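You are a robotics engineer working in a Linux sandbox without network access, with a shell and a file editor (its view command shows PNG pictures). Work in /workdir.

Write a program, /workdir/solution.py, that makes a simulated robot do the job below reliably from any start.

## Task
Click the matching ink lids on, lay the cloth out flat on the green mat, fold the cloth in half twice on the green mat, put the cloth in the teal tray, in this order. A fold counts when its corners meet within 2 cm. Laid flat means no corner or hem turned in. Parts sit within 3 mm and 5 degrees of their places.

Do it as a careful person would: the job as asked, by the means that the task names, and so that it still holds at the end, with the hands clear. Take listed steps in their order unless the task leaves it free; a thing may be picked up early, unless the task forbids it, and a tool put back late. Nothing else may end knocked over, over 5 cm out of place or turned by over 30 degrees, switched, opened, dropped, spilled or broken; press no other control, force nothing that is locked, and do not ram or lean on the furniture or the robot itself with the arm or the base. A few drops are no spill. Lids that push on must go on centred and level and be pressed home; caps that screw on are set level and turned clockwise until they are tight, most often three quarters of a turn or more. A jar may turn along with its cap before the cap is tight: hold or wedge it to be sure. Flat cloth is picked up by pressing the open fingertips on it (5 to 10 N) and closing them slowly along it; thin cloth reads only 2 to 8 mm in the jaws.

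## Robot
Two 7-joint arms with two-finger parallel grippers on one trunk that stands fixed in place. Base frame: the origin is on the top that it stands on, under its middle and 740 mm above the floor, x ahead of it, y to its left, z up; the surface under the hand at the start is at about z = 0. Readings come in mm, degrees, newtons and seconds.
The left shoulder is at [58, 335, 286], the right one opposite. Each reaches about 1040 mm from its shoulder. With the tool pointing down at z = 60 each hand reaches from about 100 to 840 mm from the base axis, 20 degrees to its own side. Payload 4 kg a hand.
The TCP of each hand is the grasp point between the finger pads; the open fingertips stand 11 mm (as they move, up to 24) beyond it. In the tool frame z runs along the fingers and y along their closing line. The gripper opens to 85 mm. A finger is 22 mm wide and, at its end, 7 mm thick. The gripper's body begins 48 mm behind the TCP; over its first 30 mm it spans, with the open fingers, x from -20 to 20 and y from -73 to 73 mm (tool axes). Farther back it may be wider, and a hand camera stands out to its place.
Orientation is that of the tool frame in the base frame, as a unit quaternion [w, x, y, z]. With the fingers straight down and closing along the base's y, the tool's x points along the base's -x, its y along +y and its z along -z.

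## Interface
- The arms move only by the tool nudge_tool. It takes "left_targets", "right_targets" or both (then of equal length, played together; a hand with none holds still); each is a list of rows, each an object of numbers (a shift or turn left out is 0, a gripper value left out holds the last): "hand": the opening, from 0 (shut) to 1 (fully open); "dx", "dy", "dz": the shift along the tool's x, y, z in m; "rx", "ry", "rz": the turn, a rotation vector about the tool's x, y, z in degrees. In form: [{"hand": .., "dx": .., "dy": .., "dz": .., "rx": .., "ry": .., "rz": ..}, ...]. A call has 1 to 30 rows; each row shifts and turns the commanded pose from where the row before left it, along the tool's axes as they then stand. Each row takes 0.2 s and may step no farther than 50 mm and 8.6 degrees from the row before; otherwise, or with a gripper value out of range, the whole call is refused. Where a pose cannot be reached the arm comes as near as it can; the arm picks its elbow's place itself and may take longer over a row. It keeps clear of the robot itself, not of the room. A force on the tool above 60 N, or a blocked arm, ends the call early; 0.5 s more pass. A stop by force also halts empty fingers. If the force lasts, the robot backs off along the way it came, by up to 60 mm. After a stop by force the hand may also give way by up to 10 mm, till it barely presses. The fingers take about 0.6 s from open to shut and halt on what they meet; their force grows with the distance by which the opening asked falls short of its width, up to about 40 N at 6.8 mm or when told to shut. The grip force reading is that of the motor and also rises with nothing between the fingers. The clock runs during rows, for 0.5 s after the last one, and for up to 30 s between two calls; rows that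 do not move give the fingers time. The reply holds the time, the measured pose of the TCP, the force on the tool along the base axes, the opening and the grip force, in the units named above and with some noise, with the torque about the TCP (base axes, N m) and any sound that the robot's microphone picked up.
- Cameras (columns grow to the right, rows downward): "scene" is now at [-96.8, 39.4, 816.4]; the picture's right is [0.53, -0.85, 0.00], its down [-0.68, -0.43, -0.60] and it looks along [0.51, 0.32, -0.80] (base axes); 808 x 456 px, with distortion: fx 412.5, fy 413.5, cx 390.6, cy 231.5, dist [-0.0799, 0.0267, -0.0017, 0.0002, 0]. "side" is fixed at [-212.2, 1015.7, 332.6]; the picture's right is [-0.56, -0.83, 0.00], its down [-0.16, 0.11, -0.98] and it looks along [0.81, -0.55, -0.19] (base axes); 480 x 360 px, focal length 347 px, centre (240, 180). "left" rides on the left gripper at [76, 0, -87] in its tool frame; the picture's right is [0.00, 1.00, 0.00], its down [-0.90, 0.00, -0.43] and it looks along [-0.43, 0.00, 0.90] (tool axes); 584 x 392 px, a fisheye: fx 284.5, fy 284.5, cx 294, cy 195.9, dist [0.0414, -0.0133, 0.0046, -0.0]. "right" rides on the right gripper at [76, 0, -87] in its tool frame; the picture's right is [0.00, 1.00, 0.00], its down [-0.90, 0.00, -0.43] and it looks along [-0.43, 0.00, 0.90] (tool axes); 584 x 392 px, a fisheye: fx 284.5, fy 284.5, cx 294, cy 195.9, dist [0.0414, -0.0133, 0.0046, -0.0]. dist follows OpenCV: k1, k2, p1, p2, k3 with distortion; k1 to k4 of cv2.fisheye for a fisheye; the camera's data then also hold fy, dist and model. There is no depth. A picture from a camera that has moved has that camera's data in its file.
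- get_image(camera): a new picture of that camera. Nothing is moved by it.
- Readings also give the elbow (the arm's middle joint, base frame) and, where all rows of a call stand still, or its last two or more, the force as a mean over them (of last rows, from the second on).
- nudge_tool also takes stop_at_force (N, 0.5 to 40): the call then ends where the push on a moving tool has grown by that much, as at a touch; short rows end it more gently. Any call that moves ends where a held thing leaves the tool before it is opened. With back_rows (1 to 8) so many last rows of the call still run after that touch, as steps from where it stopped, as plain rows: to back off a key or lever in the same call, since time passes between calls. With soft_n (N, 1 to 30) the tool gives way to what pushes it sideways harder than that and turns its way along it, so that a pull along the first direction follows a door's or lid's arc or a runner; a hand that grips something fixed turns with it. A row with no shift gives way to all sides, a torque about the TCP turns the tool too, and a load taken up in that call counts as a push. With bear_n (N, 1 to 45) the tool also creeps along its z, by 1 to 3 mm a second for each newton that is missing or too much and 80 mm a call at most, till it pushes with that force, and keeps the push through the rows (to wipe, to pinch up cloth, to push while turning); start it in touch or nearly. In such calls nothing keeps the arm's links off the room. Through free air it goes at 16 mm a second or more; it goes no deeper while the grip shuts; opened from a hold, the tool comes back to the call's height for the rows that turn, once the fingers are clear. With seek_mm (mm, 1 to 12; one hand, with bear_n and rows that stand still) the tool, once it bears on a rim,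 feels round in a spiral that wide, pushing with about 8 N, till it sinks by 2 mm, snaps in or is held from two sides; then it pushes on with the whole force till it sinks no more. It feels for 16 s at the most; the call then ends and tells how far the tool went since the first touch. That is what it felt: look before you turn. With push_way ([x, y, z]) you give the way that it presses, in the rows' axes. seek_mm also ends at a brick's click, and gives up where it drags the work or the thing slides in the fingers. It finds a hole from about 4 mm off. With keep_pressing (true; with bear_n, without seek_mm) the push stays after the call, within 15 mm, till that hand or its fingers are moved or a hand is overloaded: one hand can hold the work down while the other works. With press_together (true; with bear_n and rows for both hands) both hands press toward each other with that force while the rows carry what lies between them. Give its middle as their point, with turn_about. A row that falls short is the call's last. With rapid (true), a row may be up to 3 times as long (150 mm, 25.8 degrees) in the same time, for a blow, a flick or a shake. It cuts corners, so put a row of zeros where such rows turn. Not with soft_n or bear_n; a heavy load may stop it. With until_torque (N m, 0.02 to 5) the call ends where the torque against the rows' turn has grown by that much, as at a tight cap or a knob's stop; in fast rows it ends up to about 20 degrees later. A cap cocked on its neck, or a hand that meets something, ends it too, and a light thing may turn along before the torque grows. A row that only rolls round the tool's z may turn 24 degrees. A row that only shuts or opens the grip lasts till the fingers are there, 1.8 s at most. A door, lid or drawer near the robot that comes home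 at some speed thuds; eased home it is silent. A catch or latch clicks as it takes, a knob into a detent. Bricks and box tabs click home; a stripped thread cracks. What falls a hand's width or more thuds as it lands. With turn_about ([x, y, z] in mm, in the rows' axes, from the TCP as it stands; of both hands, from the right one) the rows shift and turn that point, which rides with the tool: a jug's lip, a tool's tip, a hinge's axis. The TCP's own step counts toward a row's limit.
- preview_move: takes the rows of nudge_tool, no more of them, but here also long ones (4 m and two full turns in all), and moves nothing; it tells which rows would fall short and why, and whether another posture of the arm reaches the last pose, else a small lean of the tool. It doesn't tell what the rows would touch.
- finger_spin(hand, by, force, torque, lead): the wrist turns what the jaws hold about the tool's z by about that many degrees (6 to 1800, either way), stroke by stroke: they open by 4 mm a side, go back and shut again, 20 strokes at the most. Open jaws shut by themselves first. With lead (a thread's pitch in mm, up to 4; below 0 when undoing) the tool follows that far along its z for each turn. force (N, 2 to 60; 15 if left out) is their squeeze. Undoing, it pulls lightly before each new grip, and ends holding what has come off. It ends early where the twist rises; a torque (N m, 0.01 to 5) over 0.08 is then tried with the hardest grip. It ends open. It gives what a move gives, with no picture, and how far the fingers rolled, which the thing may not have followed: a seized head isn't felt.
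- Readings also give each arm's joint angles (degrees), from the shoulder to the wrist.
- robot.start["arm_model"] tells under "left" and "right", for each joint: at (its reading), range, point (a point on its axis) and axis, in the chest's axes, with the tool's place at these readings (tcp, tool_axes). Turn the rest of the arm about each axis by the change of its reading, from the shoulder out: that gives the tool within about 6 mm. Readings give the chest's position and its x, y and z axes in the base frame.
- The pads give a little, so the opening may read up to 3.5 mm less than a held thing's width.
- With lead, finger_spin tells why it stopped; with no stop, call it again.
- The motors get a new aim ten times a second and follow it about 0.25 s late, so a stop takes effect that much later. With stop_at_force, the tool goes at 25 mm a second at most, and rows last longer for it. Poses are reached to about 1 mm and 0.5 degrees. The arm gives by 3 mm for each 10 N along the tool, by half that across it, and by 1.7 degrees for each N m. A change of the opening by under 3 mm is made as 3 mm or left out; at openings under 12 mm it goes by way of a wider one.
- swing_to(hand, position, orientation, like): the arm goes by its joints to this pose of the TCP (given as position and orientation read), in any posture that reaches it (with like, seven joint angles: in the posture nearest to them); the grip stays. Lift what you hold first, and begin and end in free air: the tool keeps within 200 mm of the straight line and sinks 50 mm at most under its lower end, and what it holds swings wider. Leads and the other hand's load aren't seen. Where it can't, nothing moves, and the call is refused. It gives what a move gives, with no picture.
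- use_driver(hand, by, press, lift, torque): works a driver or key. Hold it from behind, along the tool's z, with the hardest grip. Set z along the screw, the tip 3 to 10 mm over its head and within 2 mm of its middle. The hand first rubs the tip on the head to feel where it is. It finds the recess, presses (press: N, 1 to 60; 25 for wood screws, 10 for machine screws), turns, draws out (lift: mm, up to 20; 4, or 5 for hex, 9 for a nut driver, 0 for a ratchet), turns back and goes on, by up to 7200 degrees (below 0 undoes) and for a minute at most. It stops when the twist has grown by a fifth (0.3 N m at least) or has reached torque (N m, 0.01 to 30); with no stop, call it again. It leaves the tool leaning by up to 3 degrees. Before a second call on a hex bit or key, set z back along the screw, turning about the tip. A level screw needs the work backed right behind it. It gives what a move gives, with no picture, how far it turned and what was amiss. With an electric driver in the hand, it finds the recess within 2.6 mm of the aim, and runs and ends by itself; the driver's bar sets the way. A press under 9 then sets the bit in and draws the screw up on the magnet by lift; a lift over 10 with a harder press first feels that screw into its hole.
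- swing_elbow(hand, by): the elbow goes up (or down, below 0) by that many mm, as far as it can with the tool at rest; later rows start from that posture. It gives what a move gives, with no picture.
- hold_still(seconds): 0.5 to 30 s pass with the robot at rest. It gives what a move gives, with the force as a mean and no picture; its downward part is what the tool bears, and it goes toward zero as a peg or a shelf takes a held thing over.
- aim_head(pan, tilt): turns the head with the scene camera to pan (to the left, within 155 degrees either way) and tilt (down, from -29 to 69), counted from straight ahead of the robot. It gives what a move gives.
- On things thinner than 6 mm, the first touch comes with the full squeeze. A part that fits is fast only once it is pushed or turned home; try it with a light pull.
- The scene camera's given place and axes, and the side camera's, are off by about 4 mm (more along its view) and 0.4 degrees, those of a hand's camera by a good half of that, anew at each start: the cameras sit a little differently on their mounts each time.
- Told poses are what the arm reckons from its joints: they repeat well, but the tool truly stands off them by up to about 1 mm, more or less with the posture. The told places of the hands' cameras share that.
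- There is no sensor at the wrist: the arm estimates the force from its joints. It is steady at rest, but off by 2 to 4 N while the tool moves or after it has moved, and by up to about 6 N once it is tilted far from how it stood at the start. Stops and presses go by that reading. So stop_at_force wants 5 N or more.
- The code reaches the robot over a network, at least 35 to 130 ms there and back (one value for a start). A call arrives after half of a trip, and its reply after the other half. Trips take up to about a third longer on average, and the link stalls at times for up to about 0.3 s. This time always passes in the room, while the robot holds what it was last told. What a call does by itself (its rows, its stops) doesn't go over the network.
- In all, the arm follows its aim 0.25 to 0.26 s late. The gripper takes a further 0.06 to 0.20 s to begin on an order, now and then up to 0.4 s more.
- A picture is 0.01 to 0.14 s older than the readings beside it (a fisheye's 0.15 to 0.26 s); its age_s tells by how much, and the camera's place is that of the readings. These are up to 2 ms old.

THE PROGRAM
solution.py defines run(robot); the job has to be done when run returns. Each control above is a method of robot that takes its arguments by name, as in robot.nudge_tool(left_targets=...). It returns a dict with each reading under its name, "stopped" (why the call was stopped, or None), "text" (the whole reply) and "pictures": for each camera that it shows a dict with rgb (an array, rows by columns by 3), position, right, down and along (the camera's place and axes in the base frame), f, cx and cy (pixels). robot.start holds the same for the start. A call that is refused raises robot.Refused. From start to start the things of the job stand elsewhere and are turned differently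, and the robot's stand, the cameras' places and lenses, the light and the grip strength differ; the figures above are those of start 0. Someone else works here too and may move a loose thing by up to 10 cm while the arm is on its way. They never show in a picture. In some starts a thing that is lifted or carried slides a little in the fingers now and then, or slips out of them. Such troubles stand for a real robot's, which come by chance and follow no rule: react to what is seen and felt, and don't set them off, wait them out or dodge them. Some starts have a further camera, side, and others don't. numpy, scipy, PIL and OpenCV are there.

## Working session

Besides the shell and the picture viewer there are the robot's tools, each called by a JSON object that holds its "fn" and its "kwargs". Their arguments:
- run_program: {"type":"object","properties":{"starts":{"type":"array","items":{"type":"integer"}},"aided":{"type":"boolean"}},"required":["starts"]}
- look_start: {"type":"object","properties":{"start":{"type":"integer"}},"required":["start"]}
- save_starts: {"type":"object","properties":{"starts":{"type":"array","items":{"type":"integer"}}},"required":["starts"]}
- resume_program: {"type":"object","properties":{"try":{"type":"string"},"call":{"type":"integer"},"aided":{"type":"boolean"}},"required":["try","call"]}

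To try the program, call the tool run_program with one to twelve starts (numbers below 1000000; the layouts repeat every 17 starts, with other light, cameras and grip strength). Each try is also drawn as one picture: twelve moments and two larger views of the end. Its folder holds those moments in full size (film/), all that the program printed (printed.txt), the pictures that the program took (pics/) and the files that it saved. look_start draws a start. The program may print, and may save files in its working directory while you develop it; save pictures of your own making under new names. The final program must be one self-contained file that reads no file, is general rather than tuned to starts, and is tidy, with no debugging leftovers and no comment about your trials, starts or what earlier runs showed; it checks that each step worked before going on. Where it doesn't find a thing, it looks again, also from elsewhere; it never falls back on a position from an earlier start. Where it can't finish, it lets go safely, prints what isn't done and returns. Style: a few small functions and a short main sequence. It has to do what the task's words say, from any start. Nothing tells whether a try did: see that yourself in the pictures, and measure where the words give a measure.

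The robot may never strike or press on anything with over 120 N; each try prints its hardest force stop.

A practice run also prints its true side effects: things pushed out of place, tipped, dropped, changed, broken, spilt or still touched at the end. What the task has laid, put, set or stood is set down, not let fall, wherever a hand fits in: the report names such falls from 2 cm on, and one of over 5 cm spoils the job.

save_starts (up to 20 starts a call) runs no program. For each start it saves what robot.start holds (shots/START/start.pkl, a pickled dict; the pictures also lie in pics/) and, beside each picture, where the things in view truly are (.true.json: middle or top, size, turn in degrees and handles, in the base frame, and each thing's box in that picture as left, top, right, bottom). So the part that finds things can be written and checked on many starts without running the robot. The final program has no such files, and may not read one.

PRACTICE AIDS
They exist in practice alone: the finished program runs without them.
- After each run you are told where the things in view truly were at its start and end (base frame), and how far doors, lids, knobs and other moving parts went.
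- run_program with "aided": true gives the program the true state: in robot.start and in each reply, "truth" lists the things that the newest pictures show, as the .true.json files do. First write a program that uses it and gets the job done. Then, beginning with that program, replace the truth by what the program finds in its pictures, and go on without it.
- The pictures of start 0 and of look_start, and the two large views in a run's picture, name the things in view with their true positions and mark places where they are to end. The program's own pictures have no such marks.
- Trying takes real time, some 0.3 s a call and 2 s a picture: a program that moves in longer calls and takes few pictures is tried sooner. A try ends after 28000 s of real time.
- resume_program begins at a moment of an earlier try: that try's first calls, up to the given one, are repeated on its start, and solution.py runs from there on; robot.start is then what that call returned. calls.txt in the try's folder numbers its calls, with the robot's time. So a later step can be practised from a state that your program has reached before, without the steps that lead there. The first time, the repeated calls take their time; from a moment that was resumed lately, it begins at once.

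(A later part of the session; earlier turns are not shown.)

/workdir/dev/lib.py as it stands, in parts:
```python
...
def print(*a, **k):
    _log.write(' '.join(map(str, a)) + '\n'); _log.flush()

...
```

```bash
cd /workdir; for s in 3 6 9 2; do echo == $s; grep -v picture runs/010_start$s/log.txt | sed 's/real=[0-9]* //' | cut -c1-330 | sed "s/'size.*'yaw/yaw/; s/'box.*}//" | head -42; done
```

```text
== 3
[1] t=4.7 l n=20 p=[440.1, 399.6, 199.9, 20.0, -0.1, 0.0] F=[0.7, -1.2, -0.1] w=85.2 gf=0.1 r n=20 p=[330.1, -200.5, 240.9, 20.1, 0.0, 0.1] F=[2.0, 0.7, 2.6] w=85.2 gf=0.0 
[2] t=8.8 l n=17 p=[234.1, 296.5, 68.4, 119.0, 27.4, -0.1] F=[0.8, 1.2, 0.6] w=60.4 gf=0.1 
[4] t=10.4 l n=5 p=[213.9, 331.9, 28.8, 119.0, 26.9, -0.0] F=[0.4, -1.9, 1.1] w=54.4 gf=0.0 
[5] t=11.9 l n=1 p=[214.2, 331.1, 29.0, 119.0, 26.9, -0.0] F=[0.0, -2.0, 1.3] w=39.3 gf=28.6 
[7] t=15.8 l n=30 p=[240.2, 341.6, 104.7, 87.6, 26.7, 0.5] F=[-0.2, -3.0, 0.3] w=38.8 gf=28.9 
[8] t=16.6 l n=5 p=[240.5, 340.7, 105.4, 86.6, 27.0, 0.5] F=[0.0, 0.3, 0.7] w=38.8 gf=28.9 
   resync left [-193.2 -110.7   28.   220.6   -0.     0.5]
PARAM red tilt 27.0 off 0.0 90.0
[10] t=17.4 l n=29 p=[242.6, 340.3, 105.4, 85.0, 27.3, 0.9] F=[-0.1, -2.1, 1.2] w=38.8 gf=28.9 
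   resync left [-163.3  -82.4   48.   219.     0.3    0.9]
[11] t=20.4 l n=30 p=[261.0, 339.7, 107.5, 71.6, 27.2, 2.8] F=[-0.2, -1.4, 0.2] w=38.8 gf=28.7 
[12] t=26.9 l n=30 p=[284.3, 339.7, 118.1, 47.0, 23.8, 8.4] F=[0.0, -0.8, 1.2] w=38.8 gf=28.6 
[13] t=33.5 l n=30 p=[292.5, 336.8, 134.6, 21.4, 15.7, 9.4] F=[-0.7, -1.6, -0.7] w=38.8 gf=28.2 
[14] t=34.5 l n=8 p=[291.9, 337.0, 135.5, 19.0, 15.2, 9.3] F=[0.5, -2.5, 0.4] w=38.8 gf=28.5 
   resync left [-114.   -85.7   99.1  153.   -11.8    9.3]
[15] t=35.2 l n=12 p=[292.0, 337.0, 133.5, 19.1, 14.6, 9.3] F=[0.5, -0.9, 1.4] w=38.8 gf=28.5 
DEPTH red 105.1
[17] t=36.0 l n=2 p=[292.0, 336.9, 133.4, 19.0, 14.6, 9.3] F=[0.9, -0.8, 1.1] w=54.1 gf=0.0 
   resync left [ 0.  -0.1 -0.1 -0.1 -0.   9.3]
[18] t=36.8 l n=21 p=[294.5, 336.9, 133.3, 17.9, 14.6, 9.2] F=[0.4, -1.1, 0.0] w=54.1 gf=0.0 ['heard: thud']
   resync left [-139.2 -114.5   48.9  151.9  -12.4    9.2]
RESULT red {'name': 'red ink pad lid', 'centre': [81.0, 321.0, -707.0], yaw': 109.0, 'tilt': 106, 'foot_top_z': [-731.0, -683.0]} [401.15279408 417.75708702]
[20] t=38.2 l n=9 p=[295.3, 336.6, 133.3, 18.0, 14.8, 8.7] F=[-0.7, -2.3, 0.1] w=60.0 gf=0.1 
   resync left [   3.9 -147.8   63.3   33.    14.8    8.7]
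[22] t=41.0 l n=11 p=[329.7, 472.5, 23.6, -15.3, -0.3, -0.4] F=[-0.3, -0.8, 2.4] w=54.1 gf=0.0 
[23] t=42.6 l n=1 p=[329.7, 472.5, 24.0, -15.3, -0.3, -0.3] F=[-0.5, -0.8, 2.1] w=39.3 gf=29.2 
[25] t=45.5 l n=11 p=[327.4, 341.7, 79.2, 45.9, -0.4, 0.0] F=[-0.6, -0.8, 1.1] w=38.8 gf=28.5 
PARAM green tilt 0.0 off 1.5 90.0
[27] t=47.1 l n=4 p=[354.6, 370.7, 53.6, 45.8, -0.4, -0.1] F=[-0.5, -1.4, -0.3] w=38.8 gf=28.6 
[28] t=48.8 l n=11 p=[354.8, 371.1, 45.9, 45.8, -0.4, -0.1] F=[-0.1, -0.5, 1.5] w=38.8 gf=28.6 ["stopped in row 6 (left hand): the force on the tool changed by as much as was asked; the commanded pose now lies on the row's line, as far along as th"]
   resync left [-0.1 -0.9 12.9 -0.2 -0.4 -0.1]
[29] t=51.8 l n=12 p=[355.4, 371.0, 44.2, 45.8, -0.0, -0.1] F=[-2.8, -2.7, 23.0] w=38.8 gf=28.1 ['heard: snap']
DEPTH green 19.2
[31] t=53.9 l n=1 p=[353.9, 370.8, 36.0, 45.8, -0.0, -0.1] F=[0.2, -1.6, 1.2] w=54.1 gf=0.0 
   resync left [-1.5 -0.2 -8.2 -0.   0.  -0.1]
[32] t=55.1 l n=3 p=[328.0, 344.0, 86.3, 45.8, 0.3, 0.0] F=[1.1, -0.8, 2.0] w=54.1 gf=0.1 
RESULT green {'name': 'green ink pad lid', 'centre': [355.0, 371.0, 25.0], yaw': -44.0, 'tilt': 0, 'foot_top_z': [17.0, 33.0]} [356. 371.]
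[34] t=56.8 l n=5 p=[259.3, 387.2, 69.9, 58.9, -4.2, 0.3] F=[-0.6, 0.3, 0.6] w=60.0 gf=0.1 
[36] t=58.4 l n=5 p=[279.9, 421.0, 25.6, 59.0, -4.3, 0.3] F=[-0.8, -1.4, 0.0] w=54.1 gf=0.0 
[37] t=60.0 l n=1 p=[280.0, 420.9, 25.8, 59.0, -4.2, 0.3] F=[-0.7, -1.5, 0.3] w=38.8 gf=29.0 
[39] t=61.9 l n=6 p=[284.7, 296.2, 79.0, 46.0, -4.0, -0.0] F=[-0.6, -1.5, 1.5] w=38.8 gf=29.4 
PARAM blue tilt -4.0 off 0.0 180.0
== 6
[1] t=4.8 l n=21 p=[439.5, 400.1, 199.2, 20.1, 0.2, 0.1] F=[0.0, -0.9, 1.3] w=85.1 gf=0.0 r n=21 p=[330.4, -200.1, 239.9, 20.0, 0.0, 0.2] F=[0.0, 0.4, 0.1] w=85.1 gf=0.0 
[2] t=10.2 l n=8 p=[255.5, 296.6, 69.3, -1.0, -3.3, -0.0] F=[-0.4, -1.5, 1.3] w=60.3 gf=0.1 
[4] t=11.9 l n=5 p=[294.0, 296.3, 23.9, -0.9, -3.0, 0.2] F=[-1.4, -1.7, 2.7] w=54.4 gf=0.1 
[5] t=13.1 l n=1 p=[294.1, 296.3, 24.1, -0.9, -2.9, 0.2] F=[-1.3, -1.5, 2.6] w=38.9 gf=32.8 
[7] t=15.9 l n=10 p=[439.5, 327.6, 78.0, 48.0, -2.8, -0.3] F=[-0.9, -0.4, 0.7] w=38.9 gf=32.6 
PARAM red tilt -3.0 off 3.0 0.0
[9] t=17.6 l n=5 p=[467.5, 358.8, 53.3, 48.1, -3.0, -0.0] F=[-1.2, -1.7, 1.0] w=38.9 gf=32.6 
[10] t=19.5 l n=11 p=[468.3, 358.9, 48.8, 48.1, -3.0, -0.0] F=[-1.5, -1.2, 1.4] w=38.9 gf=32.6 ["stopped in row 6 (left hand): the force on the tool changed by as much as was asked; the commanded pose now lies on the row's line, as far along as th"]
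   resync left [ 0.3 -0.2 15.2  0.1 -0.  -0. ]
[11] t=22.5 l n=12 p=[469.3, 360.0, 44.4, 48.2, -3.1, -0.1] F=[-2.5, 0.5, 22.1] w=38.9 gf=32.6 
DEPTH red 18.8
[13] t=24.8 l n=1 p=[467.7, 359.1, 35.2, 48.1, -3.2, -0.1] F=[-1.4, -1.0, 1.9] w=54.0 gf=0.0 
   resync left [-1.6 -0.9 -9.2 -0.1 -0.1 -0.1]
[14] t=26.0 l n=3 p=[441.2, 329.5, 86.1, 48.1, -2.5, 0.2] F=[-1.0, -0.8, 0.1] w=54.0 gf=0.0 
RESULT red {'name': 'red ink pad lid', 'centre': [470.0, 360.0, 29.0], yaw': 48.0, 'tilt': 15, 'foot_top_z': [16.0, 41.0]} [465.49348941 356.30441366]
[16] t=28.4 l n=8 p=[358.6, 461.6, 70.0, 10.0, 0.2, 0.2] F=[0.6, -0.8, 0.4] w=59.9 gf=0.1 
[18] t=30.2 l n=5 p=[397.8, 468.3, 24.5, 10.0, 0.1, 0.2] F=[0.3, -0.5, 1.9] w=54.0 gf=0.0 
[19] t=31.7 l n=1 p=[397.6, 469.0, 24.7, 10.0, 0.2, 0.2] F=[0.1, -1.1, 2.0] w=38.9 gf=33.1 
[21] t=34.0 l n=8 p=[395.0, 277.6, 78.6, 48.2, 0.3, 0.2] F=[-0.9, 0.5, 1.6] w=38.9 gf=32.5 
PARAM green tilt 0.0 off 1.5 0.0
[23] t=35.5 l n=4 p=[422.2, 308.8, 53.4, 48.0, 0.1, 0.2] F=[-0.4, 0.2, 1.9] w=38.9 gf=32.5 
[24] t=37.9 l n=11 p=[422.7, 308.6, 42.8, 48.0, 0.1, 0.2] F=[-2.0, -0.2, 3.0] w=38.9 gf=32.6 ["stopped in row 9 (left hand): the force on the tool changed by as much as was asked; the commanded pose now lies on the row's line, as far along as th"]
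   resync left [-0.3 -0.5  9.8  0.   0.1  0.2]
[25] t=41.0 l n=12 p=[422.5, 308.7, 41.5, 48.0, 0.3, 0.0] F=[-6.2, 0.5, 25.2] w=38.9 gf=32.8 ['heard: snap']
DEPTH green 16.5
[27] t=43.0 l n=1 p=[422.7, 308.8, 32.7, 47.9, 0.4, 0.3] F=[-0.3, -1.1, 1.8] w=54.0 gf=0.1 
   resync left [ 0.2  0.1 -8.8 -0.1  0.1  0.3]
[28] t=44.2 l n=3 p=[396.5, 279.9, 86.3, 47.9, 0.1, -0.0] F=[0.0, 0.8, 1.4] w=54.0 gf=0.0 
RESULT green {'name': 'green ink pad lid', 'centre': [422.0, 309.0, 25.0], yaw': -132.0, 'tilt': 0, 'foot_top_z': [17.0, 33.0]} [422. 308.]
[30] t=47.8 l n=14 p=[312.6, 402.2, 68.7, -37.1, 0.3, -0.4] F=[-1.3, -1.2, 0.5] w=59.9 gf=0.0 
[32] t=49.6 l n=5 p=[344.7, 378.2, 24.3, -37.1, 0.1, -0.4] F=[-0.3, -0.3, 1.5] w=54.0 gf=0.1 
[33] t=51.3 l n=1 p=[344.8, 378.4, 24.5, -37.1, 0.3, -0.3] F=[0.0, -0.5, 1.6] w=38.9 gf=32.8 
[35] t=54.8 l n=14 p=[351.6, 230.8, 78.6, 47.8, -0.2, -0.1] F=[-0.5, -1.0, 1.0] w=38.9 gf=32.6 
PARAM blue tilt 0.0 off 3.0 270.0
[37] t=56.4 l n=4 p=[380.2, 258.4, 53.7, 48.1, -0.2, -0.2] F=[-1.1, -1.9, 2.5] w=38.9 gf=32.7 
[38] t=58.1 l n=11 p=[380.8, 257.3, 49.0, 48.2, -0.0, 0.0] F=[-0.4, -2.1, 2.2] w=38.9 gf=32.7 ["stopped in row 6 (left hand): the force on the tool changed by as much as was asked; the commanded pose now lies on the row's line, as far along as th"]
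   resync left [ 0.1 -0.4 16.   0.2 -0.   0. ]
[39] t=61.1 l n=12 p=[382.0, 257.7, 47.8, 48.2, 0.4, 0.4] F=[-0.8, -1.2, 25.6] w=39.2 gf=32.6 
DEPTH blue 22.8
[41] t=63.5 l n=1 p=[380.8, 257.7, 39.1, 48.2, -0.1, -0.5] F=[-1.0, 0.0, 1.6] w=54.0 gf=0.1 
   resync left [-1.2  0.  -8.7  0.  -0.5 -0.5]
[42] t=64.5 l n=2 p=[353.5, 228.8, 86.4, 48.2, 0.3, 0.0] F=[-0.1, -1.6, 1.7] w=54.0 gf=0.0 
== 9
[1] t=4.9 l n=21 p=[440.3, 400.2, 199.2, 20.2, 0.3, 0.2] F=[-1.5, -0.5, 0.8] w=85.2 gf=0.1 r n=21 p=[330.0, -200.2, 240.6, 19.8, -0.1, -0.1] F=[3.6, -1.2, -1.2] w=85.2 gf=0.0 
[2] t=7.3 l n=8 p=[298.4, 288.4, 69.5, 43.8, -0.0, 0.0] F=[0.2, -0.2, -0.8] w=60.3 gf=0.0 
[4] t=8.9 l n=5 p=[327.7, 315.7, 24.0, 44.3, -0.1, 0.0] F=[-1.7, 0.6, 1.5] w=54.3 gf=0.1 
[5] t=10.1 l n=1 p=[327.7, 315.7, 24.1, 44.3, -0.0, 0.0] F=[-1.5, 0.8, 1.4] w=39.3 gf=33.7 
[7] t=12.4 l n=8 p=[512.5, 407.7, 77.5, 66.0, -0.1, -0.2] F=[-0.2, 0.2, -1.3] w=39.3 gf=33.9 
PARAM red tilt 0.0 off 3.0 270.0
[9] t=13.8 l n=4 p=[531.8, 442.4, 53.4, 65.9, -0.1, -0.2] F=[-0.9, -1.0, -2.0] w=39.3 gf=33.5 
[10] t=15.4 l n=11 p=[532.3, 442.3, 51.1, 65.9, -0.1, -0.1] F=[-1.5, -2.1, 0.3] w=39.3 gf=33.9 ["stopped in row 5 (left hand): the force on the tool changed by as much as was asked; the commanded pose now lies on the row's line, as far along as th"]
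   resync left [ 1.1  0.1 18.1 -0.1 -0.1 -0.1]
[11] t=18.3 l n=12 p=[533.2, 442.0, 48.5, 65.8, 0.1, 0.4] F=[-7.0, -3.9, 24.4] w=39.6 gf=34.0 
DEPTH red 23.5
[13] t=20.6 l n=1 p=[531.2, 442.3, 35.3, 66.1, -0.1, -0.5] F=[-0.6, -1.1, 1.6] w=54.3 gf=0.0 
   resync left [ -2.    0.3 -13.2   0.3  -0.1  -0.5]
[14] t=21.7 l n=3 p=[515.0, 406.1, 86.0, 66.1, 0.3, -0.0] F=[-0.3, -0.7, 1.1] w=54.3 gf=0.1 
RESULT red {'name': 'red ink pad lid', 'centre': [534.0, 439.0, 31.0], yaw': -116.0, 'tilt': 15, 'foot_top_z': [19.0, 44.0]} [528.4378818  443.38045475]
[16] t=26.0 l n=17 p=[378.9, 477.8, 69.5, -43.3, 0.0, 0.3] F=[-0.5, -1.1, 0.1] w=60.3 gf=0.0 
[18] t=27.6 l n=5 p=[408.5, 450.9, 23.8, -43.2, -0.1, -0.0] F=[0.7, 0.4, -1.7] w=54.3 gf=0.0 
[19] t=29.2 l n=1 p=[408.2, 450.8, 23.8, -43.2, -0.1, 0.1] F=[0.8, 0.2, -1.6] w=39.3 gf=34.2 
[21] t=33.2 l n=17 p=[486.2, 347.8, 78.0, 65.9, 0.1, 0.1] F=[0.5, -0.7, -0.2] w=39.3 gf=33.8 
PARAM green tilt 0.0 off 0.0 180.0
[23] t=34.8 l n=4 p=[501.7, 384.1, 52.4, 65.7, 0.1, 0.1] F=[-0.5, 1.0, 0.4] w=39.3 gf=33.5 
[24] t=36.9 l n=11 p=[502.1, 384.5, 44.1, 65.7, 0.1, 0.1] F=[-0.3, -0.3, 3.0] w=39.3 gf=33.7 ["stopped in row 8 (left hand): the force on the tool changed by as much as was asked; the commanded pose now lies on the row's line, as far along as th"]
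   resync left [ 0.1  0.5 11.1 -0.3  0.1  0.1]
[25] t=39.9 l n=12 p=[502.6, 384.8, 42.5, 65.9, 0.4, 0.0] F=[-7.9, -0.5, 24.9] w=39.3 gf=33.7 ['heard: snap']
DEPTH green 17.5
[27] t=41.7 l n=1 p=[502.7, 384.3, 33.3, 65.9, 0.1, 0.2] F=[-1.8, -0.7, 4.1] w=54.3 gf=1.4 
   resync left [ 0.1 -0.5 -9.2 -0.  -0.3  0.2]
[28] t=42.8 l n=3 p=[485.2, 347.5, 84.3, 65.9, 0.1, -0.1] F=[0.2, -1.8, 0.3] w=54.0 gf=0.1 
RESULT green {'name': 'green ink pad lid', 'centre': [502.0, 383.0, 27.0], yaw': -114.0, 'tilt': 1, 'foot_top_z': [18.0, 35.0]} [502. 384.]
[30] t=45.7 l n=9 p=[249.7, 233.1, 69.0, 25.3, -3.1, -0.0] F=[0.9, 0.1, 0.6] w=60.0 gf=0.0 
[32] t=47.3 l n=5 p=[285.8, 250.2, 23.8, 24.8, -3.1, -0.0] F=[-0.6, 1.4, -0.2] w=54.0 gf=0.1 
[33] t=48.9 l n=1 p=[285.7, 250.4, 23.8, 25.3, -3.1, -0.0] F=[-0.4, 1.3, 0.1] w=38.7 gf=33.9 
[35] t=51.5 l n=9 p=[459.6, 288.6, 77.7, 66.1, -2.9, 0.1] F=[1.2, 0.2, -0.1] w=38.7 gf=34.0 
PARAM blue tilt -3.0 off 1.5 180.0
[37] t=52.9 l n=4 p=[475.6, 323.4, 53.2, 66.1, -3.0, 0.0] F=[0.0, 1.5, -0.5] w=38.7 gf=33.9 
[38] t=55.4 l n=11 p=[475.0, 324.0, 42.3, 66.1, -2.8, 0.1] F=[-1.9, -0.1, -1.4] w=38.7 gf=33.9 ['heard: snap', "stopped in row 10 (left hand): the force on the tool changed by as much as was asked; the commanded pose now lies on the row's line, as far along as t"]
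   resync left [-0.3  0.   8.7  0.1  0.2  0.1]
[39] t=58.3 l n=12 p=[475.3, 323.3, 41.0, 66.2, -2.8, -0.1] F=[-7.8, -2.0, 23.5] w=38.7 gf=34.0 
DEPTH blue 15.4
[41] t=60.1 l n=1 p=[475.8, 324.0, 32.6, 66.2, -2.7, 0.0] F=[-1.4, -0.9, 6.7] w=54.9 gf=1.7 
[42] t=61.1 l n=2 p=[459.3, 288.3, 74.3, 65.7, -3.3, -0.0] F=[-1.5, -0.5, -1.0] w=54.0 gf=0.1 
   resync left [  0.3   0.9 -11.7  -0.3  -0.3  -0. ]
== 2
[1] t=4.8 l n=21 p=[439.9, 400.6, 198.5, 19.8, 0.2, 0.2] F=[-2.1, -0.9, -0.8] w=85.3 gf=0.1 r n=21 p=[330.8, -200.0, 239.9, 20.0, -0.1, 0.1] F=[1.0, 1.2, 1.6] w=85.3 gf=0.0 
[2] t=9.6 l n=8 p=[264.7, 341.4, 69.0, 42.0, -2.9, -0.2] F=[-0.3, -1.7, -0.5] w=60.5 gf=0.0 
[4] t=11.3 l n=5 p=[294.3, 368.3, 24.1, 41.8, -3.0, -0.2] F=[-0.2, -0.4, 1.1] w=54.4 gf=0.0 
[5] t=12.5 l n=1 p=[294.1, 367.9, 24.6, 41.9, -2.8, -0.2] F=[-1.7, 0.1, 1.2] w=38.8 gf=45.0 
[7] t=14.9 l n=8 p=[470.7, 425.3, 78.0, 29.1, -2.8, 0.0] F=[-0.8, -3.0, 0.4] w=38.8 gf=44.8 
PARAM red tilt -3.0 off 1.5 180.0
[9] t=16.4 l n=4 p=[504.3, 443.5, 53.2, 29.1, -2.9, 0.1] F=[-0.8, -2.2, -0.4] w=38.8 gf=44.7 
[10] t=18.7 l n=11 p=[504.3, 443.8, 45.3, 29.2, -2.9, 0.1] F=[-0.7, -2.0, 0.8] w=38.8 gf=44.5 ["stopped in row 8 (left hand): the force on the tool changed by as much as was asked; the commanded pose now lies on the row's line, as far along as th"]
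   resync left [ 0.1  0.6 11.7  0.2  0.1  0.1]
[11] t=21.7 l n=12 p=[504.9, 443.9, 43.9, 29.2, -2.8, 0.1] F=[-5.9, -1.8, 24.5] w=38.8 gf=45.4 ['heard: snap']
DEPTH red 18.3
[13] t=24.0 l n=1 p=[504.4, 443.9, 34.4, 29.2, -2.6, -0.1] F=[-2.9, -1.0, 6.7] w=54.4 gf=1.6 
[14] t=25.0 l n=2 p=[468.3, 424.1, 73.4, 28.7, -2.8, 0.0] F=[0.0, -0.3, 0.0] w=54.1 gf=0.0 
   resync left [ -0.9   0.3 -12.6  -0.3   0.2   0. ]
RESULT red {'name': 'red ink pad lid', 'centre': [502.0, 443.0, 28.0], yaw': -151.0, 'tilt': 1, 'foot_top_z': [19.0, 36.0]} [504.85028096 443.51262532]
[16] t=27.9 l n=6 p=[332.1, 475.7, 70.7, 4.9, -0.2, -0.2] F=[-0.5, -2.6, -0.7] w=59.8 gf=0.1 
[18] t=29.6 l n=5 p=[372.1, 478.0, 25.2, 4.9, -0.4, -0.3] F=[-1.0, -1.5, -1.1] w=54.1 gf=0.0 
[19] t=32.0 l n=1 p=[370.6, 478.2, 26.0, 4.9, -0.4, -0.2] F=[-0.3, -1.2, -1.4] w=39.1 gf=44.7 
[21] t=34.1 l n=7 p=[413.1, 391.9, 79.9, 29.0, -0.2, 0.1] F=[-1.7, -1.6, -0.1] w=38.8 gf=45.0 
PARAM green tilt 0.0 off 0.0 90.0
[23] t=35.7 l n=4 p=[448.1, 411.5, 53.8, 29.0, -0.3, -0.1] F=[-1.4, -2.2, -0.3] w=38.8 gf=44.4 
[24] t=37.6 l n=11 p=[447.4, 411.2, 48.4, 28.8, -0.3, -0.1] F=[-1.9, -0.3, 1.2] w=38.8 gf=44.0 ["stopped in row 7 (left hand): the force on the tool changed by as much as was asked; the commanded pose now lies on the row's line, as far along as th"]
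   resync left [-0.6 -0.8 15.4 -0.2 -0.3 -0.1]
[25] t=40.6 l n=12 p=[447.7, 411.3, 47.1, 28.8, 0.1, 0.2] F=[-7.7, -2.3, 26.5] w=38.8 gf=44.6 ['heard: snap']
DEPTH green 22.1
[27] t=42.5 l n=1 p=[447.3, 411.7, 36.6, 28.8, -0.5, -0.2] F=[-0.5, -0.3, -0.2] w=54.1 gf=0.1 
   resync left [ -0.4   0.4 -10.5  -0.   -0.6  -0.2]
[28] t=43.7 l n=3 p=[413.2, 392.5, 85.9, 29.3, 0.1, -0.1] F=[-2.3, -1.9, -1.4] w=54.1 gf=0.2 
RESULT green {'name': 'green ink pad lid', 'centre': [446.0, 412.0, 27.0], yaw': 29.0, 'tilt': 1, 'foot_top_z': [18.0, 35.0]} [448. 412.]
```

View /workdir/runs/010_start3/film.png

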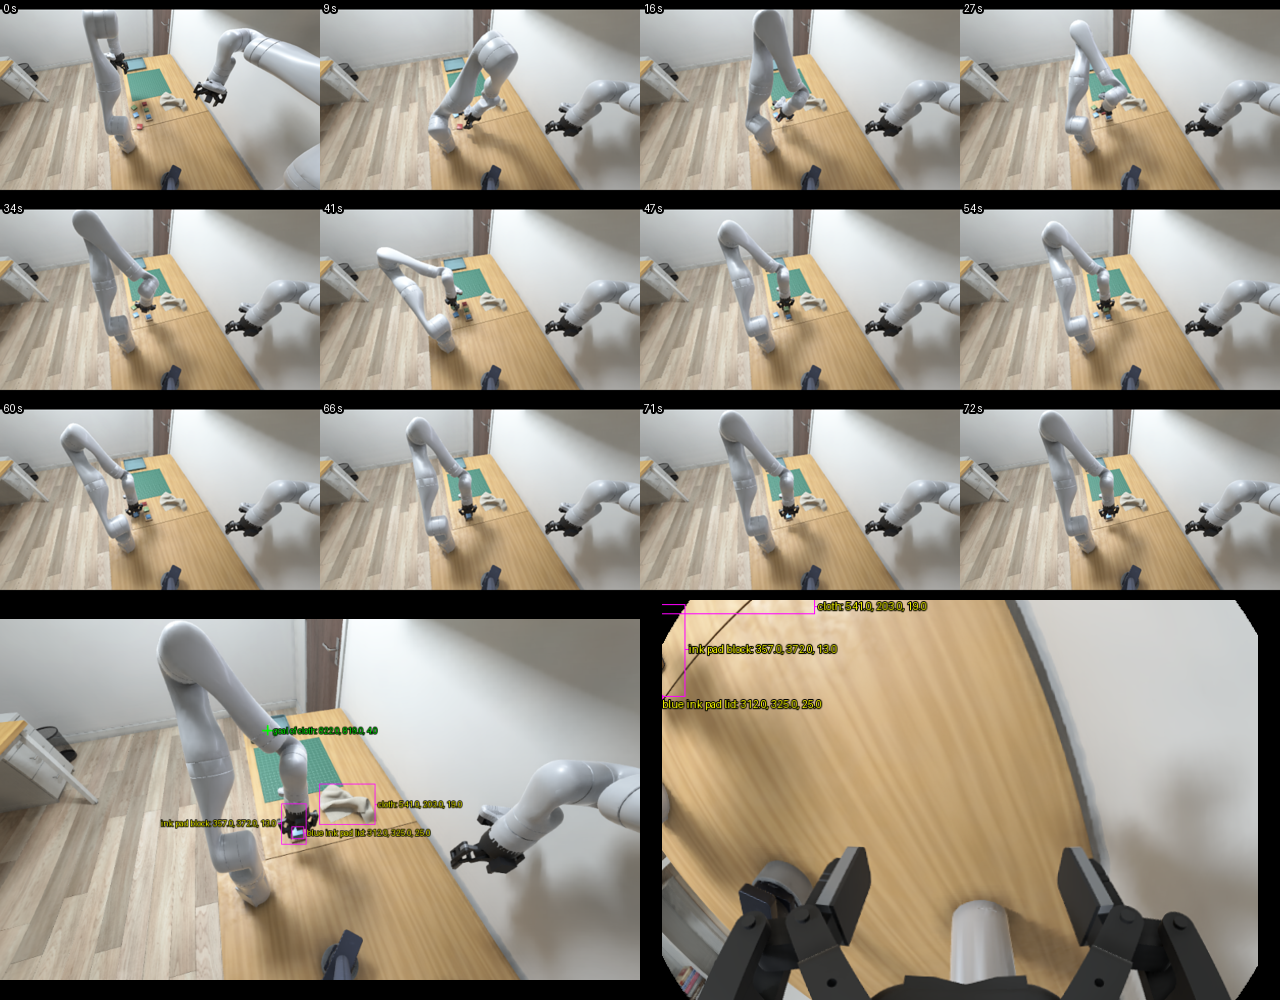

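```bash
cd /workdir; python3 - <<'EOF'
import pickle,glob
for s in (1,14):
    print('==',s)
    for f in sorted(glob.glob(f'runs/010_start{s}/look*.pkl')):
        cam,T,r=pickle.load(open(f,'rb'))
        print(f[-16:-9],r['time_s'],r['left_position'],r['left_grip_width'],[T[n]['centre'] for n in ('ink pad block','red ink pad lid','green ink pad lid','blue ink pad lid')])
EOF
for s in 1 14; do echo == $s; grep -v picture runs/010_start$s/log.txt | sed 's/real=[0-9]* //' | cut -c1-180 | grep -v RESULT| head -36; done
```

```text
== 1
== 1
[1] t=4.7 l n=20 p=[440.5, 400.0, 200.5, 20.1, -0.2, 0.3] F=[-0.4, -3.3, 0.0] w=85.1 gf=0.1 r n=20 p=[329.1, -200.4, 239.6, 19.9, -0.1, 0.0] F=[0.0, -2.2, 1.3] w=85.1 gf=0.2 
[2] t=6.8 l n=7 p=[476.7, 325.5, 70.2, 40.2, 0.0, 0.1] F=[1.4, -3.0, 0.1] w=60.5 gf=0.1 
[4] t=8.5 l n=5 p=[506.7, 351.7, 25.5, 40.2, -0.1, 0.1] F=[0.6, -2.0, -1.0] w=54.5 gf=0.1 
[5] t=10.3 l n=1 p=[506.9, 351.7, 25.3, 40.2, -0.1, 0.1] F=[0.7, -2.3, -1.4] w=0.0 gf=22.5 
[7] t=13.4 l n=8 p=[298.9, 233.7, 79.7, 52.3, -0.1, -0.2] F=[-0.5, -3.6, -1.8] w=0.0 gf=23.0 
PARAM red tilt 0.0 off 0.0 0.0
[9] t=15.0 l n=4 p=[323.3, 265.6, 54.8, 52.3, -0.1, -0.2] F=[0.1, -3.7, -0.5] w=0.0 gf=22.6 
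[10] t=16.7 l n=11 p=[323.8, 264.6, 48.9, 52.2, -0.1, -0.2] F=[-0.7, -3.4, 0.6] w=0.0 gf=22.3 ["stopped in row 5 (left hand): the force on the tool changed by as much as was asked;
   resync left [ 0.8 -1.2 15.9  0.2 -0.1 -0.2]
[11] t=19.7 l n=12 p=[323.7, 264.6, 48.8, 52.2, 0.0, -0.3] F=[-4.0, -2.5, 23.0] w=0.0 gf=17.8 
DEPTH red 23.8
[13] t=21.7 l n=1 p=[323.9, 264.8, 39.9, 52.1, 0.2, 0.4] F=[-0.3, -3.7, -0.1] w=53.6 gf=0.0 
   resync left [ 0.2  0.2 -8.9 -0.1  0.2  0.4]
[14] t=22.9 l n=2 p=[298.3, 234.6, 86.7, 52.1, 0.1, -0.1] F=[-0.7, -1.9, -0.9] w=53.6 gf=0.0 
[16] t=25.7 l n=9 p=[414.3, 421.2, 69.9, 30.0, -0.2, -0.4] F=[0.2, -2.2, -0.6] w=60.7 gf=0.1 
[18] t=28.3 l n=5 p=[447.5, 440.9, 24.4, 30.0, -0.3, -0.4] F=[-0.4, -2.0, -1.0] w=54.7 gf=0.1 
[19] t=29.8 l n=1 p=[447.5, 441.3, 24.8, 30.0, -0.3, -0.4] F=[-0.3, -2.3, -0.8] w=39.1 gf=27.8 
[21] t=31.8 l n=7 p=[355.7, 309.6, 98.3, 52.1, -0.1, -0.1] F=[1.4, -2.5, -2.1] w=0.0 gf=21.6 ['stopped in row 7 (left hand): the held thing left the tool; the commanded pose is now
   resync left [17.3 24.1 19.3  0.1 -0.1 -0.1]
PARAM green tilt 0.0 off 0.0 270.0
[23] t=33.5 l n=4 p=[362.6, 316.8, 53.6, 52.2, -0.1, -0.1] F=[0.2, -1.4, -1.3] w=0.0 gf=21.4 
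[24] t=35.3 l n=11 p=[363.6, 317.1, 48.8, 52.1, -0.1, -0.1] F=[-0.2, -1.1, -1.3] w=0.0 gf=17.9 ["stopped in row 6 (left hand): the force on the tool changed by as much as was asked
   resync left [ 0.6  0.1 15.8  0.1 -0.1 -0.1]
[25] t=38.3 l n=12 p=[363.6, 317.1, 48.7, 52.1, 0.0, -0.3] F=[-4.6, -0.6, 25.1] w=0.0 gf=18.1 
DEPTH green 23.7
[27] t=40.3 l n=1 p=[362.8, 317.2, 38.8, 52.0, -0.0, 0.3] F=[0.1, -1.4, -1.1] w=54.5 gf=0.1 
   resync left [-0.8  0.1 -9.9 -0.2 -0.   0.3]
[28] t=41.3 l n=2 p=[338.3, 285.3, 85.8, 52.1, 0.3, 0.0] F=[-0.7, -3.9, -0.9] w=54.5 gf=0.1 
[30] t=45.3 l n=26 p=[297.9, 297.3, 118.1, -17.7, 9.4, -0.0] F=[-0.1, -3.1, -2.2] w=60.5 gf=0.0 
   resync left [ 39.9 -52.2  49.3 105.3 -13.6  -0. ]
[32] t=47.2 l n=16 p=[297.4, 298.0, 116.4, -21.2, 9.3, -0.2] F=[0.2, -2.1, -0.7] w=54.5 gf=0.1 
   resync left [ 61.2 -17.9  88.3 101.8 -13.7  -0.2]
[33] t=48.6 l n=13 p=[297.3, 298.3, 116.3, -23.5, 9.3, -0.2] F=[0.0, -1.9, -1.4] w=0.0 gf=21.8 
   resync left [ 61.1 -17.6  88.2  99.5 -13.7  -0.2]
[35] t=49.6 l n=30 p=[296.5, 298.9, 116.1, -27.2, 9.6, -0.5] F=[-0.1, -1.5, -0.6] w=0.0 gf=21.1 
[36] t=51.8 l n=6 p=[296.8, 278.5, 93.5, 10.0, 12.3, 8.5] F=[1.6, -2.3, -1.7] w=0.0 gf=21.3 
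== 14
[1] t=4.8 l n=21 p=[439.6, 400.1, 199.4, 20.0, -0.2, 0.0] F=[0.6, 0.3, 1.1] w=85.2 gf=0.1 r n=21 p=[329.8, -200.7, 239.7, 20.0, 0.1, 0.3] F=[-1.2, 1.0, -0.1] w=85.2 gf=0.1 
[2] t=9.5 l n=20 p=[278.2, 312.1, 68.3, 144.9, 14.2, -0.1] F=[0.8, 1.0, 0.9] w=60.4 gf=0.1 
[4] t=11.2 l n=5 p=[244.8, 335.5, 26.2, 145.0, 14.1, -0.0] F=[0.7, 0.1, 0.4] w=54.4 gf=0.0 
[5] t=12.4 l n=1 p=[245.5, 334.8, 26.2, 145.0, 14.1, -0.0] F=[0.2, 0.7, -0.3] w=39.2 gf=37.7 
[7] t=17.0 l n=30 p=[253.0, 308.1, 104.7, 78.4, 13.9, 0.2] F=[-0.3, 0.8, 0.8] w=38.8 gf=37.5 
[8] t=17.8 l n=8 p=[254.3, 308.2, 105.5, 76.4, 14.0, 0.3] F=[-0.7, 0.5, 0.1] w=38.8 gf=38.3 
   resync left [-43.   51.6  26.9 206.4  -0.    0.3]
PARAM red tilt 14.0 off 3.0 90.0
[10] t=18.7 l n=27 p=[256.1, 306.1, 105.5, 72.4, 14.0, 1.0] F=[0.8, 0.9, 0.4] w=38.8 gf=37.5 
   resync left [-17.7  82.   49.3 202.4  -0.    1. ]
[11] t=19.7 l n=30 p=[257.9, 303.5, 105.6, 68.7, 14.0, 1.0] F=[0.2, 1.6, -0.2] w=38.8 gf=37.7 
[12] t=20.7 l n=25 p=[261.1, 302.8, 105.7, 65.0, 13.9, 1.7] F=[0.7, 1.1, -0.3] w=38.8 gf=38.0 
   resync left [-1.27e+01  7.87e+01  7.05e+01  1.95e+02 -1.00e-01  1.70e+00]
[13] t=21.5 l n=12 p=[261.8, 302.7, 101.2, 65.0, 14.0, 1.7] F=[1.0, 1.1, 0.0] w=38.8 gf=37.8 
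DEPTH red 74.0
[15] t=22.9 l n=1 p=[262.0, 302.9, 101.6, 64.9, 13.9, 1.7] F=[1.2, 0.6, 0.0] w=54.0 gf=0.1 
[16] t=23.7 l n=26 p=[264.1, 301.2, 101.8, 61.1, 13.6, 2.0] F=[0.3, -0.4, -0.4] w=54.0 gf=0.1 
   resync left [-35.5  46.5  16.2 191.1  -0.4   2. ]
[18] t=25.0 l n=17 p=[267.8, 304.5, 121.4, 57.3, 13.2, 0.5] F=[-0.1, -0.5, 1.1] w=60.0 gf=0.1 
   resync left [ -31.9 -153.8   51.4  102.3   13.2    0.5]
[20] t=26.4 l n=15 p=[269.6, 306.4, 120.4, 55.3, 12.8, 0.8] F=[-0.3, -0.4, 1.5] w=54.0 gf=0.1 
   resync left [ -58.4 -123.6   95.4  100.3   12.8    0.8]
[21] t=27.7 l n=13 p=[272.2, 308.1, 119.5, 53.4, 12.7, 0.8] F=[-0.5, 1.0, 0.4] w=0.0 gf=30.4 
   resync left [ -55.8 -121.9   94.5   98.4   12.7    0.8]
[23] t=28.6 l n=26 p=[275.4, 312.5, 119.5, 49.7, 12.1, 0.8] F=[-0.2, 1.0, 0.6] w=0.0 gf=30.7 
   resync left [-9.9 70.1 40.5 -0.3 12.1  0.8]
PARAM green tilt 0.0 off 1.5 0.0
[25] t=30.8 l n=7 p=[311.9, 274.0, 54.6, 49.9, 0.0, 0.4] F=[1.1, 1.1, -0.1] w=0.0 gf=30.4 
[26] t=32.6 l n=11 p=[311.6, 273.7, 49.0, 49.9, 0.0, 0.4] F=[0.6, 0.6, 1.5] w=0.0 gf=30.2 ["stopped in row 6 (left hand): the force on the tool changed by as much as was asked; the
   resync left [-0.4 -0.4 16.  -0.1  0.   0.4]
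[27] t=35.6 l n=12 p=[311.6, 273.7, 48.9, 49.9, 0.1, 0.2] F=[-2.0, 2.6, 26.3] w=0.0 gf=28.2 
DEPTH green 23.9
[29] t=37.4 l n=1 p=[311.5, 274.2, 41.4, 49.9, -0.2, -0.2] F=[0.6, 0.3, 0.0] w=54.0 gf=0.1 
   resync left [-0.1  0.5 -7.5 -0.  -0.3 -0.2]
[30] t=38.5 l n=2 p=[286.4, 243.9, 85.7, 50.1, 0.1, -0.0] F=[1.1, 0.0, -0.1] w=54.0 gf=0.0 
[32] t=40.6 l n=7 p=[255.0, 358.4, 68.8, 47.2, -5.0, 0.2] F=[-0.2, 1.2, 0.6] w=60.0 gf=0.1 Traceback (most recent call last):
  File "<stdin>", line 6, in <module>
KeyError: 'time_s'
```

```bash
cd /workdir; cat > dev/core.py <<'EOF'
import pickle  #DBG
import time  #DBG
from itertools import combinations, product

import cv2
import numpy as np
from scipy import ndimage, optimize
from scipy.spatial.transform import Rotation

_log = open('log.txt', 'w')  #DBG
def log(*a): _log.write(' '.join(str(np.round(v, 1).tolist() if isinstance(v, (np.ndarray, float)) else v) for v in a) + '\n'); _log.flush()  #DBG

L, R = 'left', 'right'
SHOULDER = {L: np.array([58., 335., 286.]), R: np.array([58., -335., 286.])}
WRIST_BACK = 310            # from the TCP to the wrist, mm
REACH = (256, 720)          # usable distance of the wrist from the shoulder, mm
FINGERTIP = 24              # how far the shut fingertips stand beyond the TCP, mm


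class Trouble(Exception):
    """A step did not go as it should."""


# ---------------------------------------------------------------- geometry

def unit(v):
    return np.asarray(v, float) / np.linalg.norm(v)


def way(degrees):
    return np.array([np.cos(np.radians(degrees)), np.sin(np.radians(degrees))])


def heading(v):
    return np.degrees(np.arctan2(v[1], v[0]))


def wrap(angle, period=360):
    return (angle + period / 2) % period - period / 2


def gap(a, b):
    return np.linalg.norm(np.subtract(a, b), axis=-1)


def attitude(yaw, tilt, roll=0.0):
    """Fingers down with the camera on the side yaw; tilt leans the fingertips to that side."""
    return Rotation.from_euler('ZYX', [yaw, -tilt, 180 + roll], degrees=True)


def pose(xy, z, yaw, tilt=0.0, beyond=FINGERTIP):
    """The pose (x, y, z, yaw, tilt, roll) whose point so far beyond the TCP lies at xy, z."""
    tcp = np.array([*xy, z]) - attitude(yaw, tilt).apply([0, 0, beyond])
    return np.array([*tcp, yaw, tilt, 0.0])


def wrist(hand, p):
    """Where the wrist is in pose p, seen from the shoulder."""
    return p[:3] - attitude(*p[3:]).apply([0, 0, WRIST_BACK]) - SHOULDER[hand]


def reaches(hand, p):
    w = wrist(hand, p)
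    return REACH[0] <= np.linalg.norm(w) <= REACH[1] and abs(wrap(p[3] - heading(w))) < 135


def unwound(hand, p):
    """The same pose, its yaw counted so that the last joint stays within its range."""
    outward = heading(wrist(hand, p))
    return np.array([*p[:3], outward + wrap(p[3] - outward), *p[4:]])


def kept_in_reach(hand, p):
    """Pose p, shifted level towards or away from the shoulder if the arm can't get there."""
    w = wrist(hand, p)
    span = np.clip(np.linalg.norm(w), REACH[0] - 2, REACH[1] + 6)
    level = unit(w[:2]) * np.sqrt(max(span ** 2 - w[2] ** 2, 1))
    return p + np.r_[level - w[:2], 0, 0, 0, 0]


def row(a, b, opening):
    """The row of nudge_tool that leads from pose a to pose b."""
    back = attitude(*a[3:]).inv()
    values = [*back.apply((b - a)[:3]) / 1000, *(back * attitude(*b[3:])).as_rotvec(degrees=True)]
    step = dict(zip(('dx', 'dy', 'dz', 'rx', 'ry', 'rz'), map(float, values)))
    return step if opening is None else {**step, 'hand': float(opening) / 85}


# ---------------------------------------------------------------- the arms

class Arms:
    """The robot, with the poses that its hands were last told to take."""

    def __init__(self, robot):
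        self.robot = robot
        self.reading = robot.start
        self.aim = {hand: self.pose(hand) for hand in SHOULDER}
        self.heard = ''
        self.n = 0  #DBG
        self.truth = {t['name']: t for t in robot.start.get('truth', [])}  #DBG
        self.rng = np.random.default_rng(int(abs(robot.start['left_position'][0] * 1000 + robot.start['right_position'][2] * 10 + robot.start['left_position'][1] * 77)))  #DBG

    def pose(self, hand):
        w, x, y, z = self.reading[hand + '_orientation']
        yaw, pitch, roll = Rotation.from_quat([x, y, z, w]).as_euler('ZYX', degrees=True)
        return unwound(hand, np.array([*self.reading[hand + '_position'], yaw, -pitch, wrap(roll - 180)]))

    def tip(self, hand):
        p = self.pose(hand)
        return p[:3] + attitude(*p[3:]).apply([0, 0, FINGERTIP])

    def opening(self, hand):
        return self.reading[hand + '_grip_width']

    def look(self, camera):
        reply = self.robot.get_image(camera=camera)  #DBG
        self.n += 1  #DBG
        self.truth.update({t['name']: t for t in reply.get('truth', [])})  #DBG
        c = self.truth.get('cloth', {})  #DBG
        log(f'[{self.n}] picture {camera}', c.get('own_corners'), c.get('lies_open'), c.get('top_z'))  #DBG
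        pickle.dump((reply['pictures'][camera], self.truth, {k: v for k, v in self.reading.items() if k not in ('pictures', 'truth', 'arm_model')}), open(f'look{self.n:03d}_{camera}.pkl', 'wb'))  #DBG
        return reply['pictures'][camera]  #DBG
        return self.robot.get_image(camera=camera)['pictures'][camera]

    def nudge(self, rows, **options):
        self.reading = self.robot.nudge_tool(**{hand + '_targets': rows[hand] for hand in rows}, **options)
        self.heard += ''.join(line for line in self.reading['text'].splitlines() if line.startswith('heard'))
        self.n += 1  #DBG
        r = self.reading  #DBG
        log(f"[{self.n}] t={r['time_s']}", *[f"{h[0]} n={len(rows[h])} p={np.round(self.pose(h), 1).tolist()} F={r[h + '_force']} w={r[h + '_grip_width']} gf={r[h + '_finger_force']}" for h in rows], [l[:170] for l in r['text'].split('\n') if not l.startswith(('left_', 'right_', 'time_s', 'chest', 'head'))] or '')  #DBG

    def move(self, *stages, step=45.0, **options):
        """Pass through the stages, each {hand: pose or (pose, opening)}; true if the hands arrived."""
        rows = {hand: [] for hand in stages[0]}
        for stage in stages:
            goals = {hand: goal if isinstance(goal, tuple) else (goal, None) for hand, goal in stage.items()}
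            for poses in self._path({hand: unwound(hand, p) for hand, (p, _) in goals.items()}, step):
                for hand, p in poses.items():
                    rows[hand].append(row(self.aim[hand], p, goals[hand][1]))
                    self.aim[hand] = p
        for first in range(0, len(rows[hand]), 30):
            self.nudge({hand: rows[hand][first:first + 30] for hand in rows}, **options)
            if self.reading['stopped']:
                break
        astray = [hand for hand in rows if self.reading['stopped'] or self._astray(hand)]
        for hand in astray:
            log('   resync', hand, self.pose(hand) - self.aim[hand])  #DBG
            self.aim[hand] = self.pose(hand)
        return not astray

    def go(self, hand, *goals, **options):
        return self.move(*({hand: goal} for goal in goals), **options)

    def _astray(self, hand):
        give = 3 + 0.5 * np.linalg.norm(self.reading[hand + '_force'])
        return np.abs(self.pose(hand) - self.aim[hand]).max() > give

    def _path(self, goals, step):
        """Evenly spaced poses from the present aims to the goals, none too far from the one before."""
        for count in range(1, 400):
            path = [{hand: kept_in_reach(hand, self.aim[hand] + (goal - self.aim[hand]) * t)
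                     for hand, goal in goals.items()} for t in np.linspace(0, 1, count + 1)[1:]]
            moves = np.diff([[self.aim[hand] for hand in goals]] + [list(p.values()) for p in path], axis=0)
            if np.linalg.norm(moves[..., :3], axis=-1).max() <= step and np.linalg.norm(moves[..., 3:], axis=-1).max() <= 8:
                return path
        raise Trouble('no way to that pose')
EOF
cat > dev/e4.py <<'EOF'

def run(robot):
    b = Arms(robot)
    b.move({L: (pose((440, 400), 250, 20), 60), R: pose((330, -200), 220, 20)})
    for c, s in (('red', -65), ('green', 0), ('blue', 65)):
        b.look('scene')
        T = b.truth
        blk = np.array(T['ink pad block']['centre'][:2]); by = T['ink pad block']['yaw']
        t = T[c + ' ink pad lid']
        lid = np.array(t['centre'][:2]); pad = blk + s * way(by)
        at = lambda xy, z, y: pose(xy, z, y, tl, 15)
        opts = [(abs(tl) + .01 * abs(wrap(y1)) + .01 * abs(wrap(y2)), y1, y2, tl) for y1 in t['yaw'] + 90 * np.arange(4) for y2 in (by, by + 180)
                for tl in np.arange(-35, 1.) if reaches(L, pose(lid, 10, y1, tl, 15)) and reaches(L, pose(pad, 30, y2, tl, 15))]
        _, y1, y2, tl = min(opts)
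        zg = 10 + 11 * abs(np.sin(np.radians(tl)))
        b.go(L, at(lid, 100, y1), at(lid - 30 * way(y1), 55, y1))
        b.look(L)
        if gap(b.truth[c + ' ink pad lid']['centre'][:2], lid) > 3:
            log('MOVED', c); continue
        b.go(L, (at(lid, 40, y1), 54), at(lid, zg, y1), step=20)
        b.go(L, (at(lid, zg, y1), 0))
        b.look(L)
        if not b.go(L, at(lid, zg + 42, y1), at(pad, zg + 42, y2), at(pad - 40 * way(y2), 64, y2)):
            log('SLIP', c); b.go(L, (b.aim[L], 60)); continue
        b.look(L)
        off = float(b.rng.choice([3, 4.5])); ang = float(b.rng.choice(np.arange(8) * 45))
        seek = float(b.rng.choice([4, 6])); dy = float(b.rng.choice([-2, 0, 2]))
        log('PARAM', c, 'tilt', tl, 'off', off, ang, 'seek', seek, 'dyaw', dy)
        pad = pad + off * way(y2 + ang); y2 += dy
        b.go(L, at(pad, zg + 40, y2), at(pad, zg + 29, y2), step=15)
        b.go(L, at(pad, zg + 12, y2), step=2, stop_at_force=6)
        pw = attitude(y2, tl).inv().apply([0, 0, -1]).tolist()
        b.nudge({L: [{}] * 6}, bear_n=18, push_way=pw, seek_mm=seek)
        log(b.reading['text'][-500:].split('\n')[-2:])
        b.aim[L] = b.pose(L)
        log('DEPTH', c, b.pose(L)[2] - at(pad, zg, y2)[2])
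        b.look(L)
        b.go(L, b.aim[L] + [0, 0, 4, 0, 0, 0])
        b.aim[L] = b.pose(L)
        b.go(L, (b.aim[L], 54))
        b.go(L, at(pad, 70, y2), at(pad - 40 * way(y2), 71, y2))
        b.look(L)
        log('RESULT', c, b.truth[c + ' ink pad lid']['centre'], b.truth[c + ' ink pad lid']['tilt'], np.array(b.truth['ink pad block']['centre'][:2]) - blk)
EOF
cat dev/core.py dev/e4.py > solution.py
```

```text
(no output)
```

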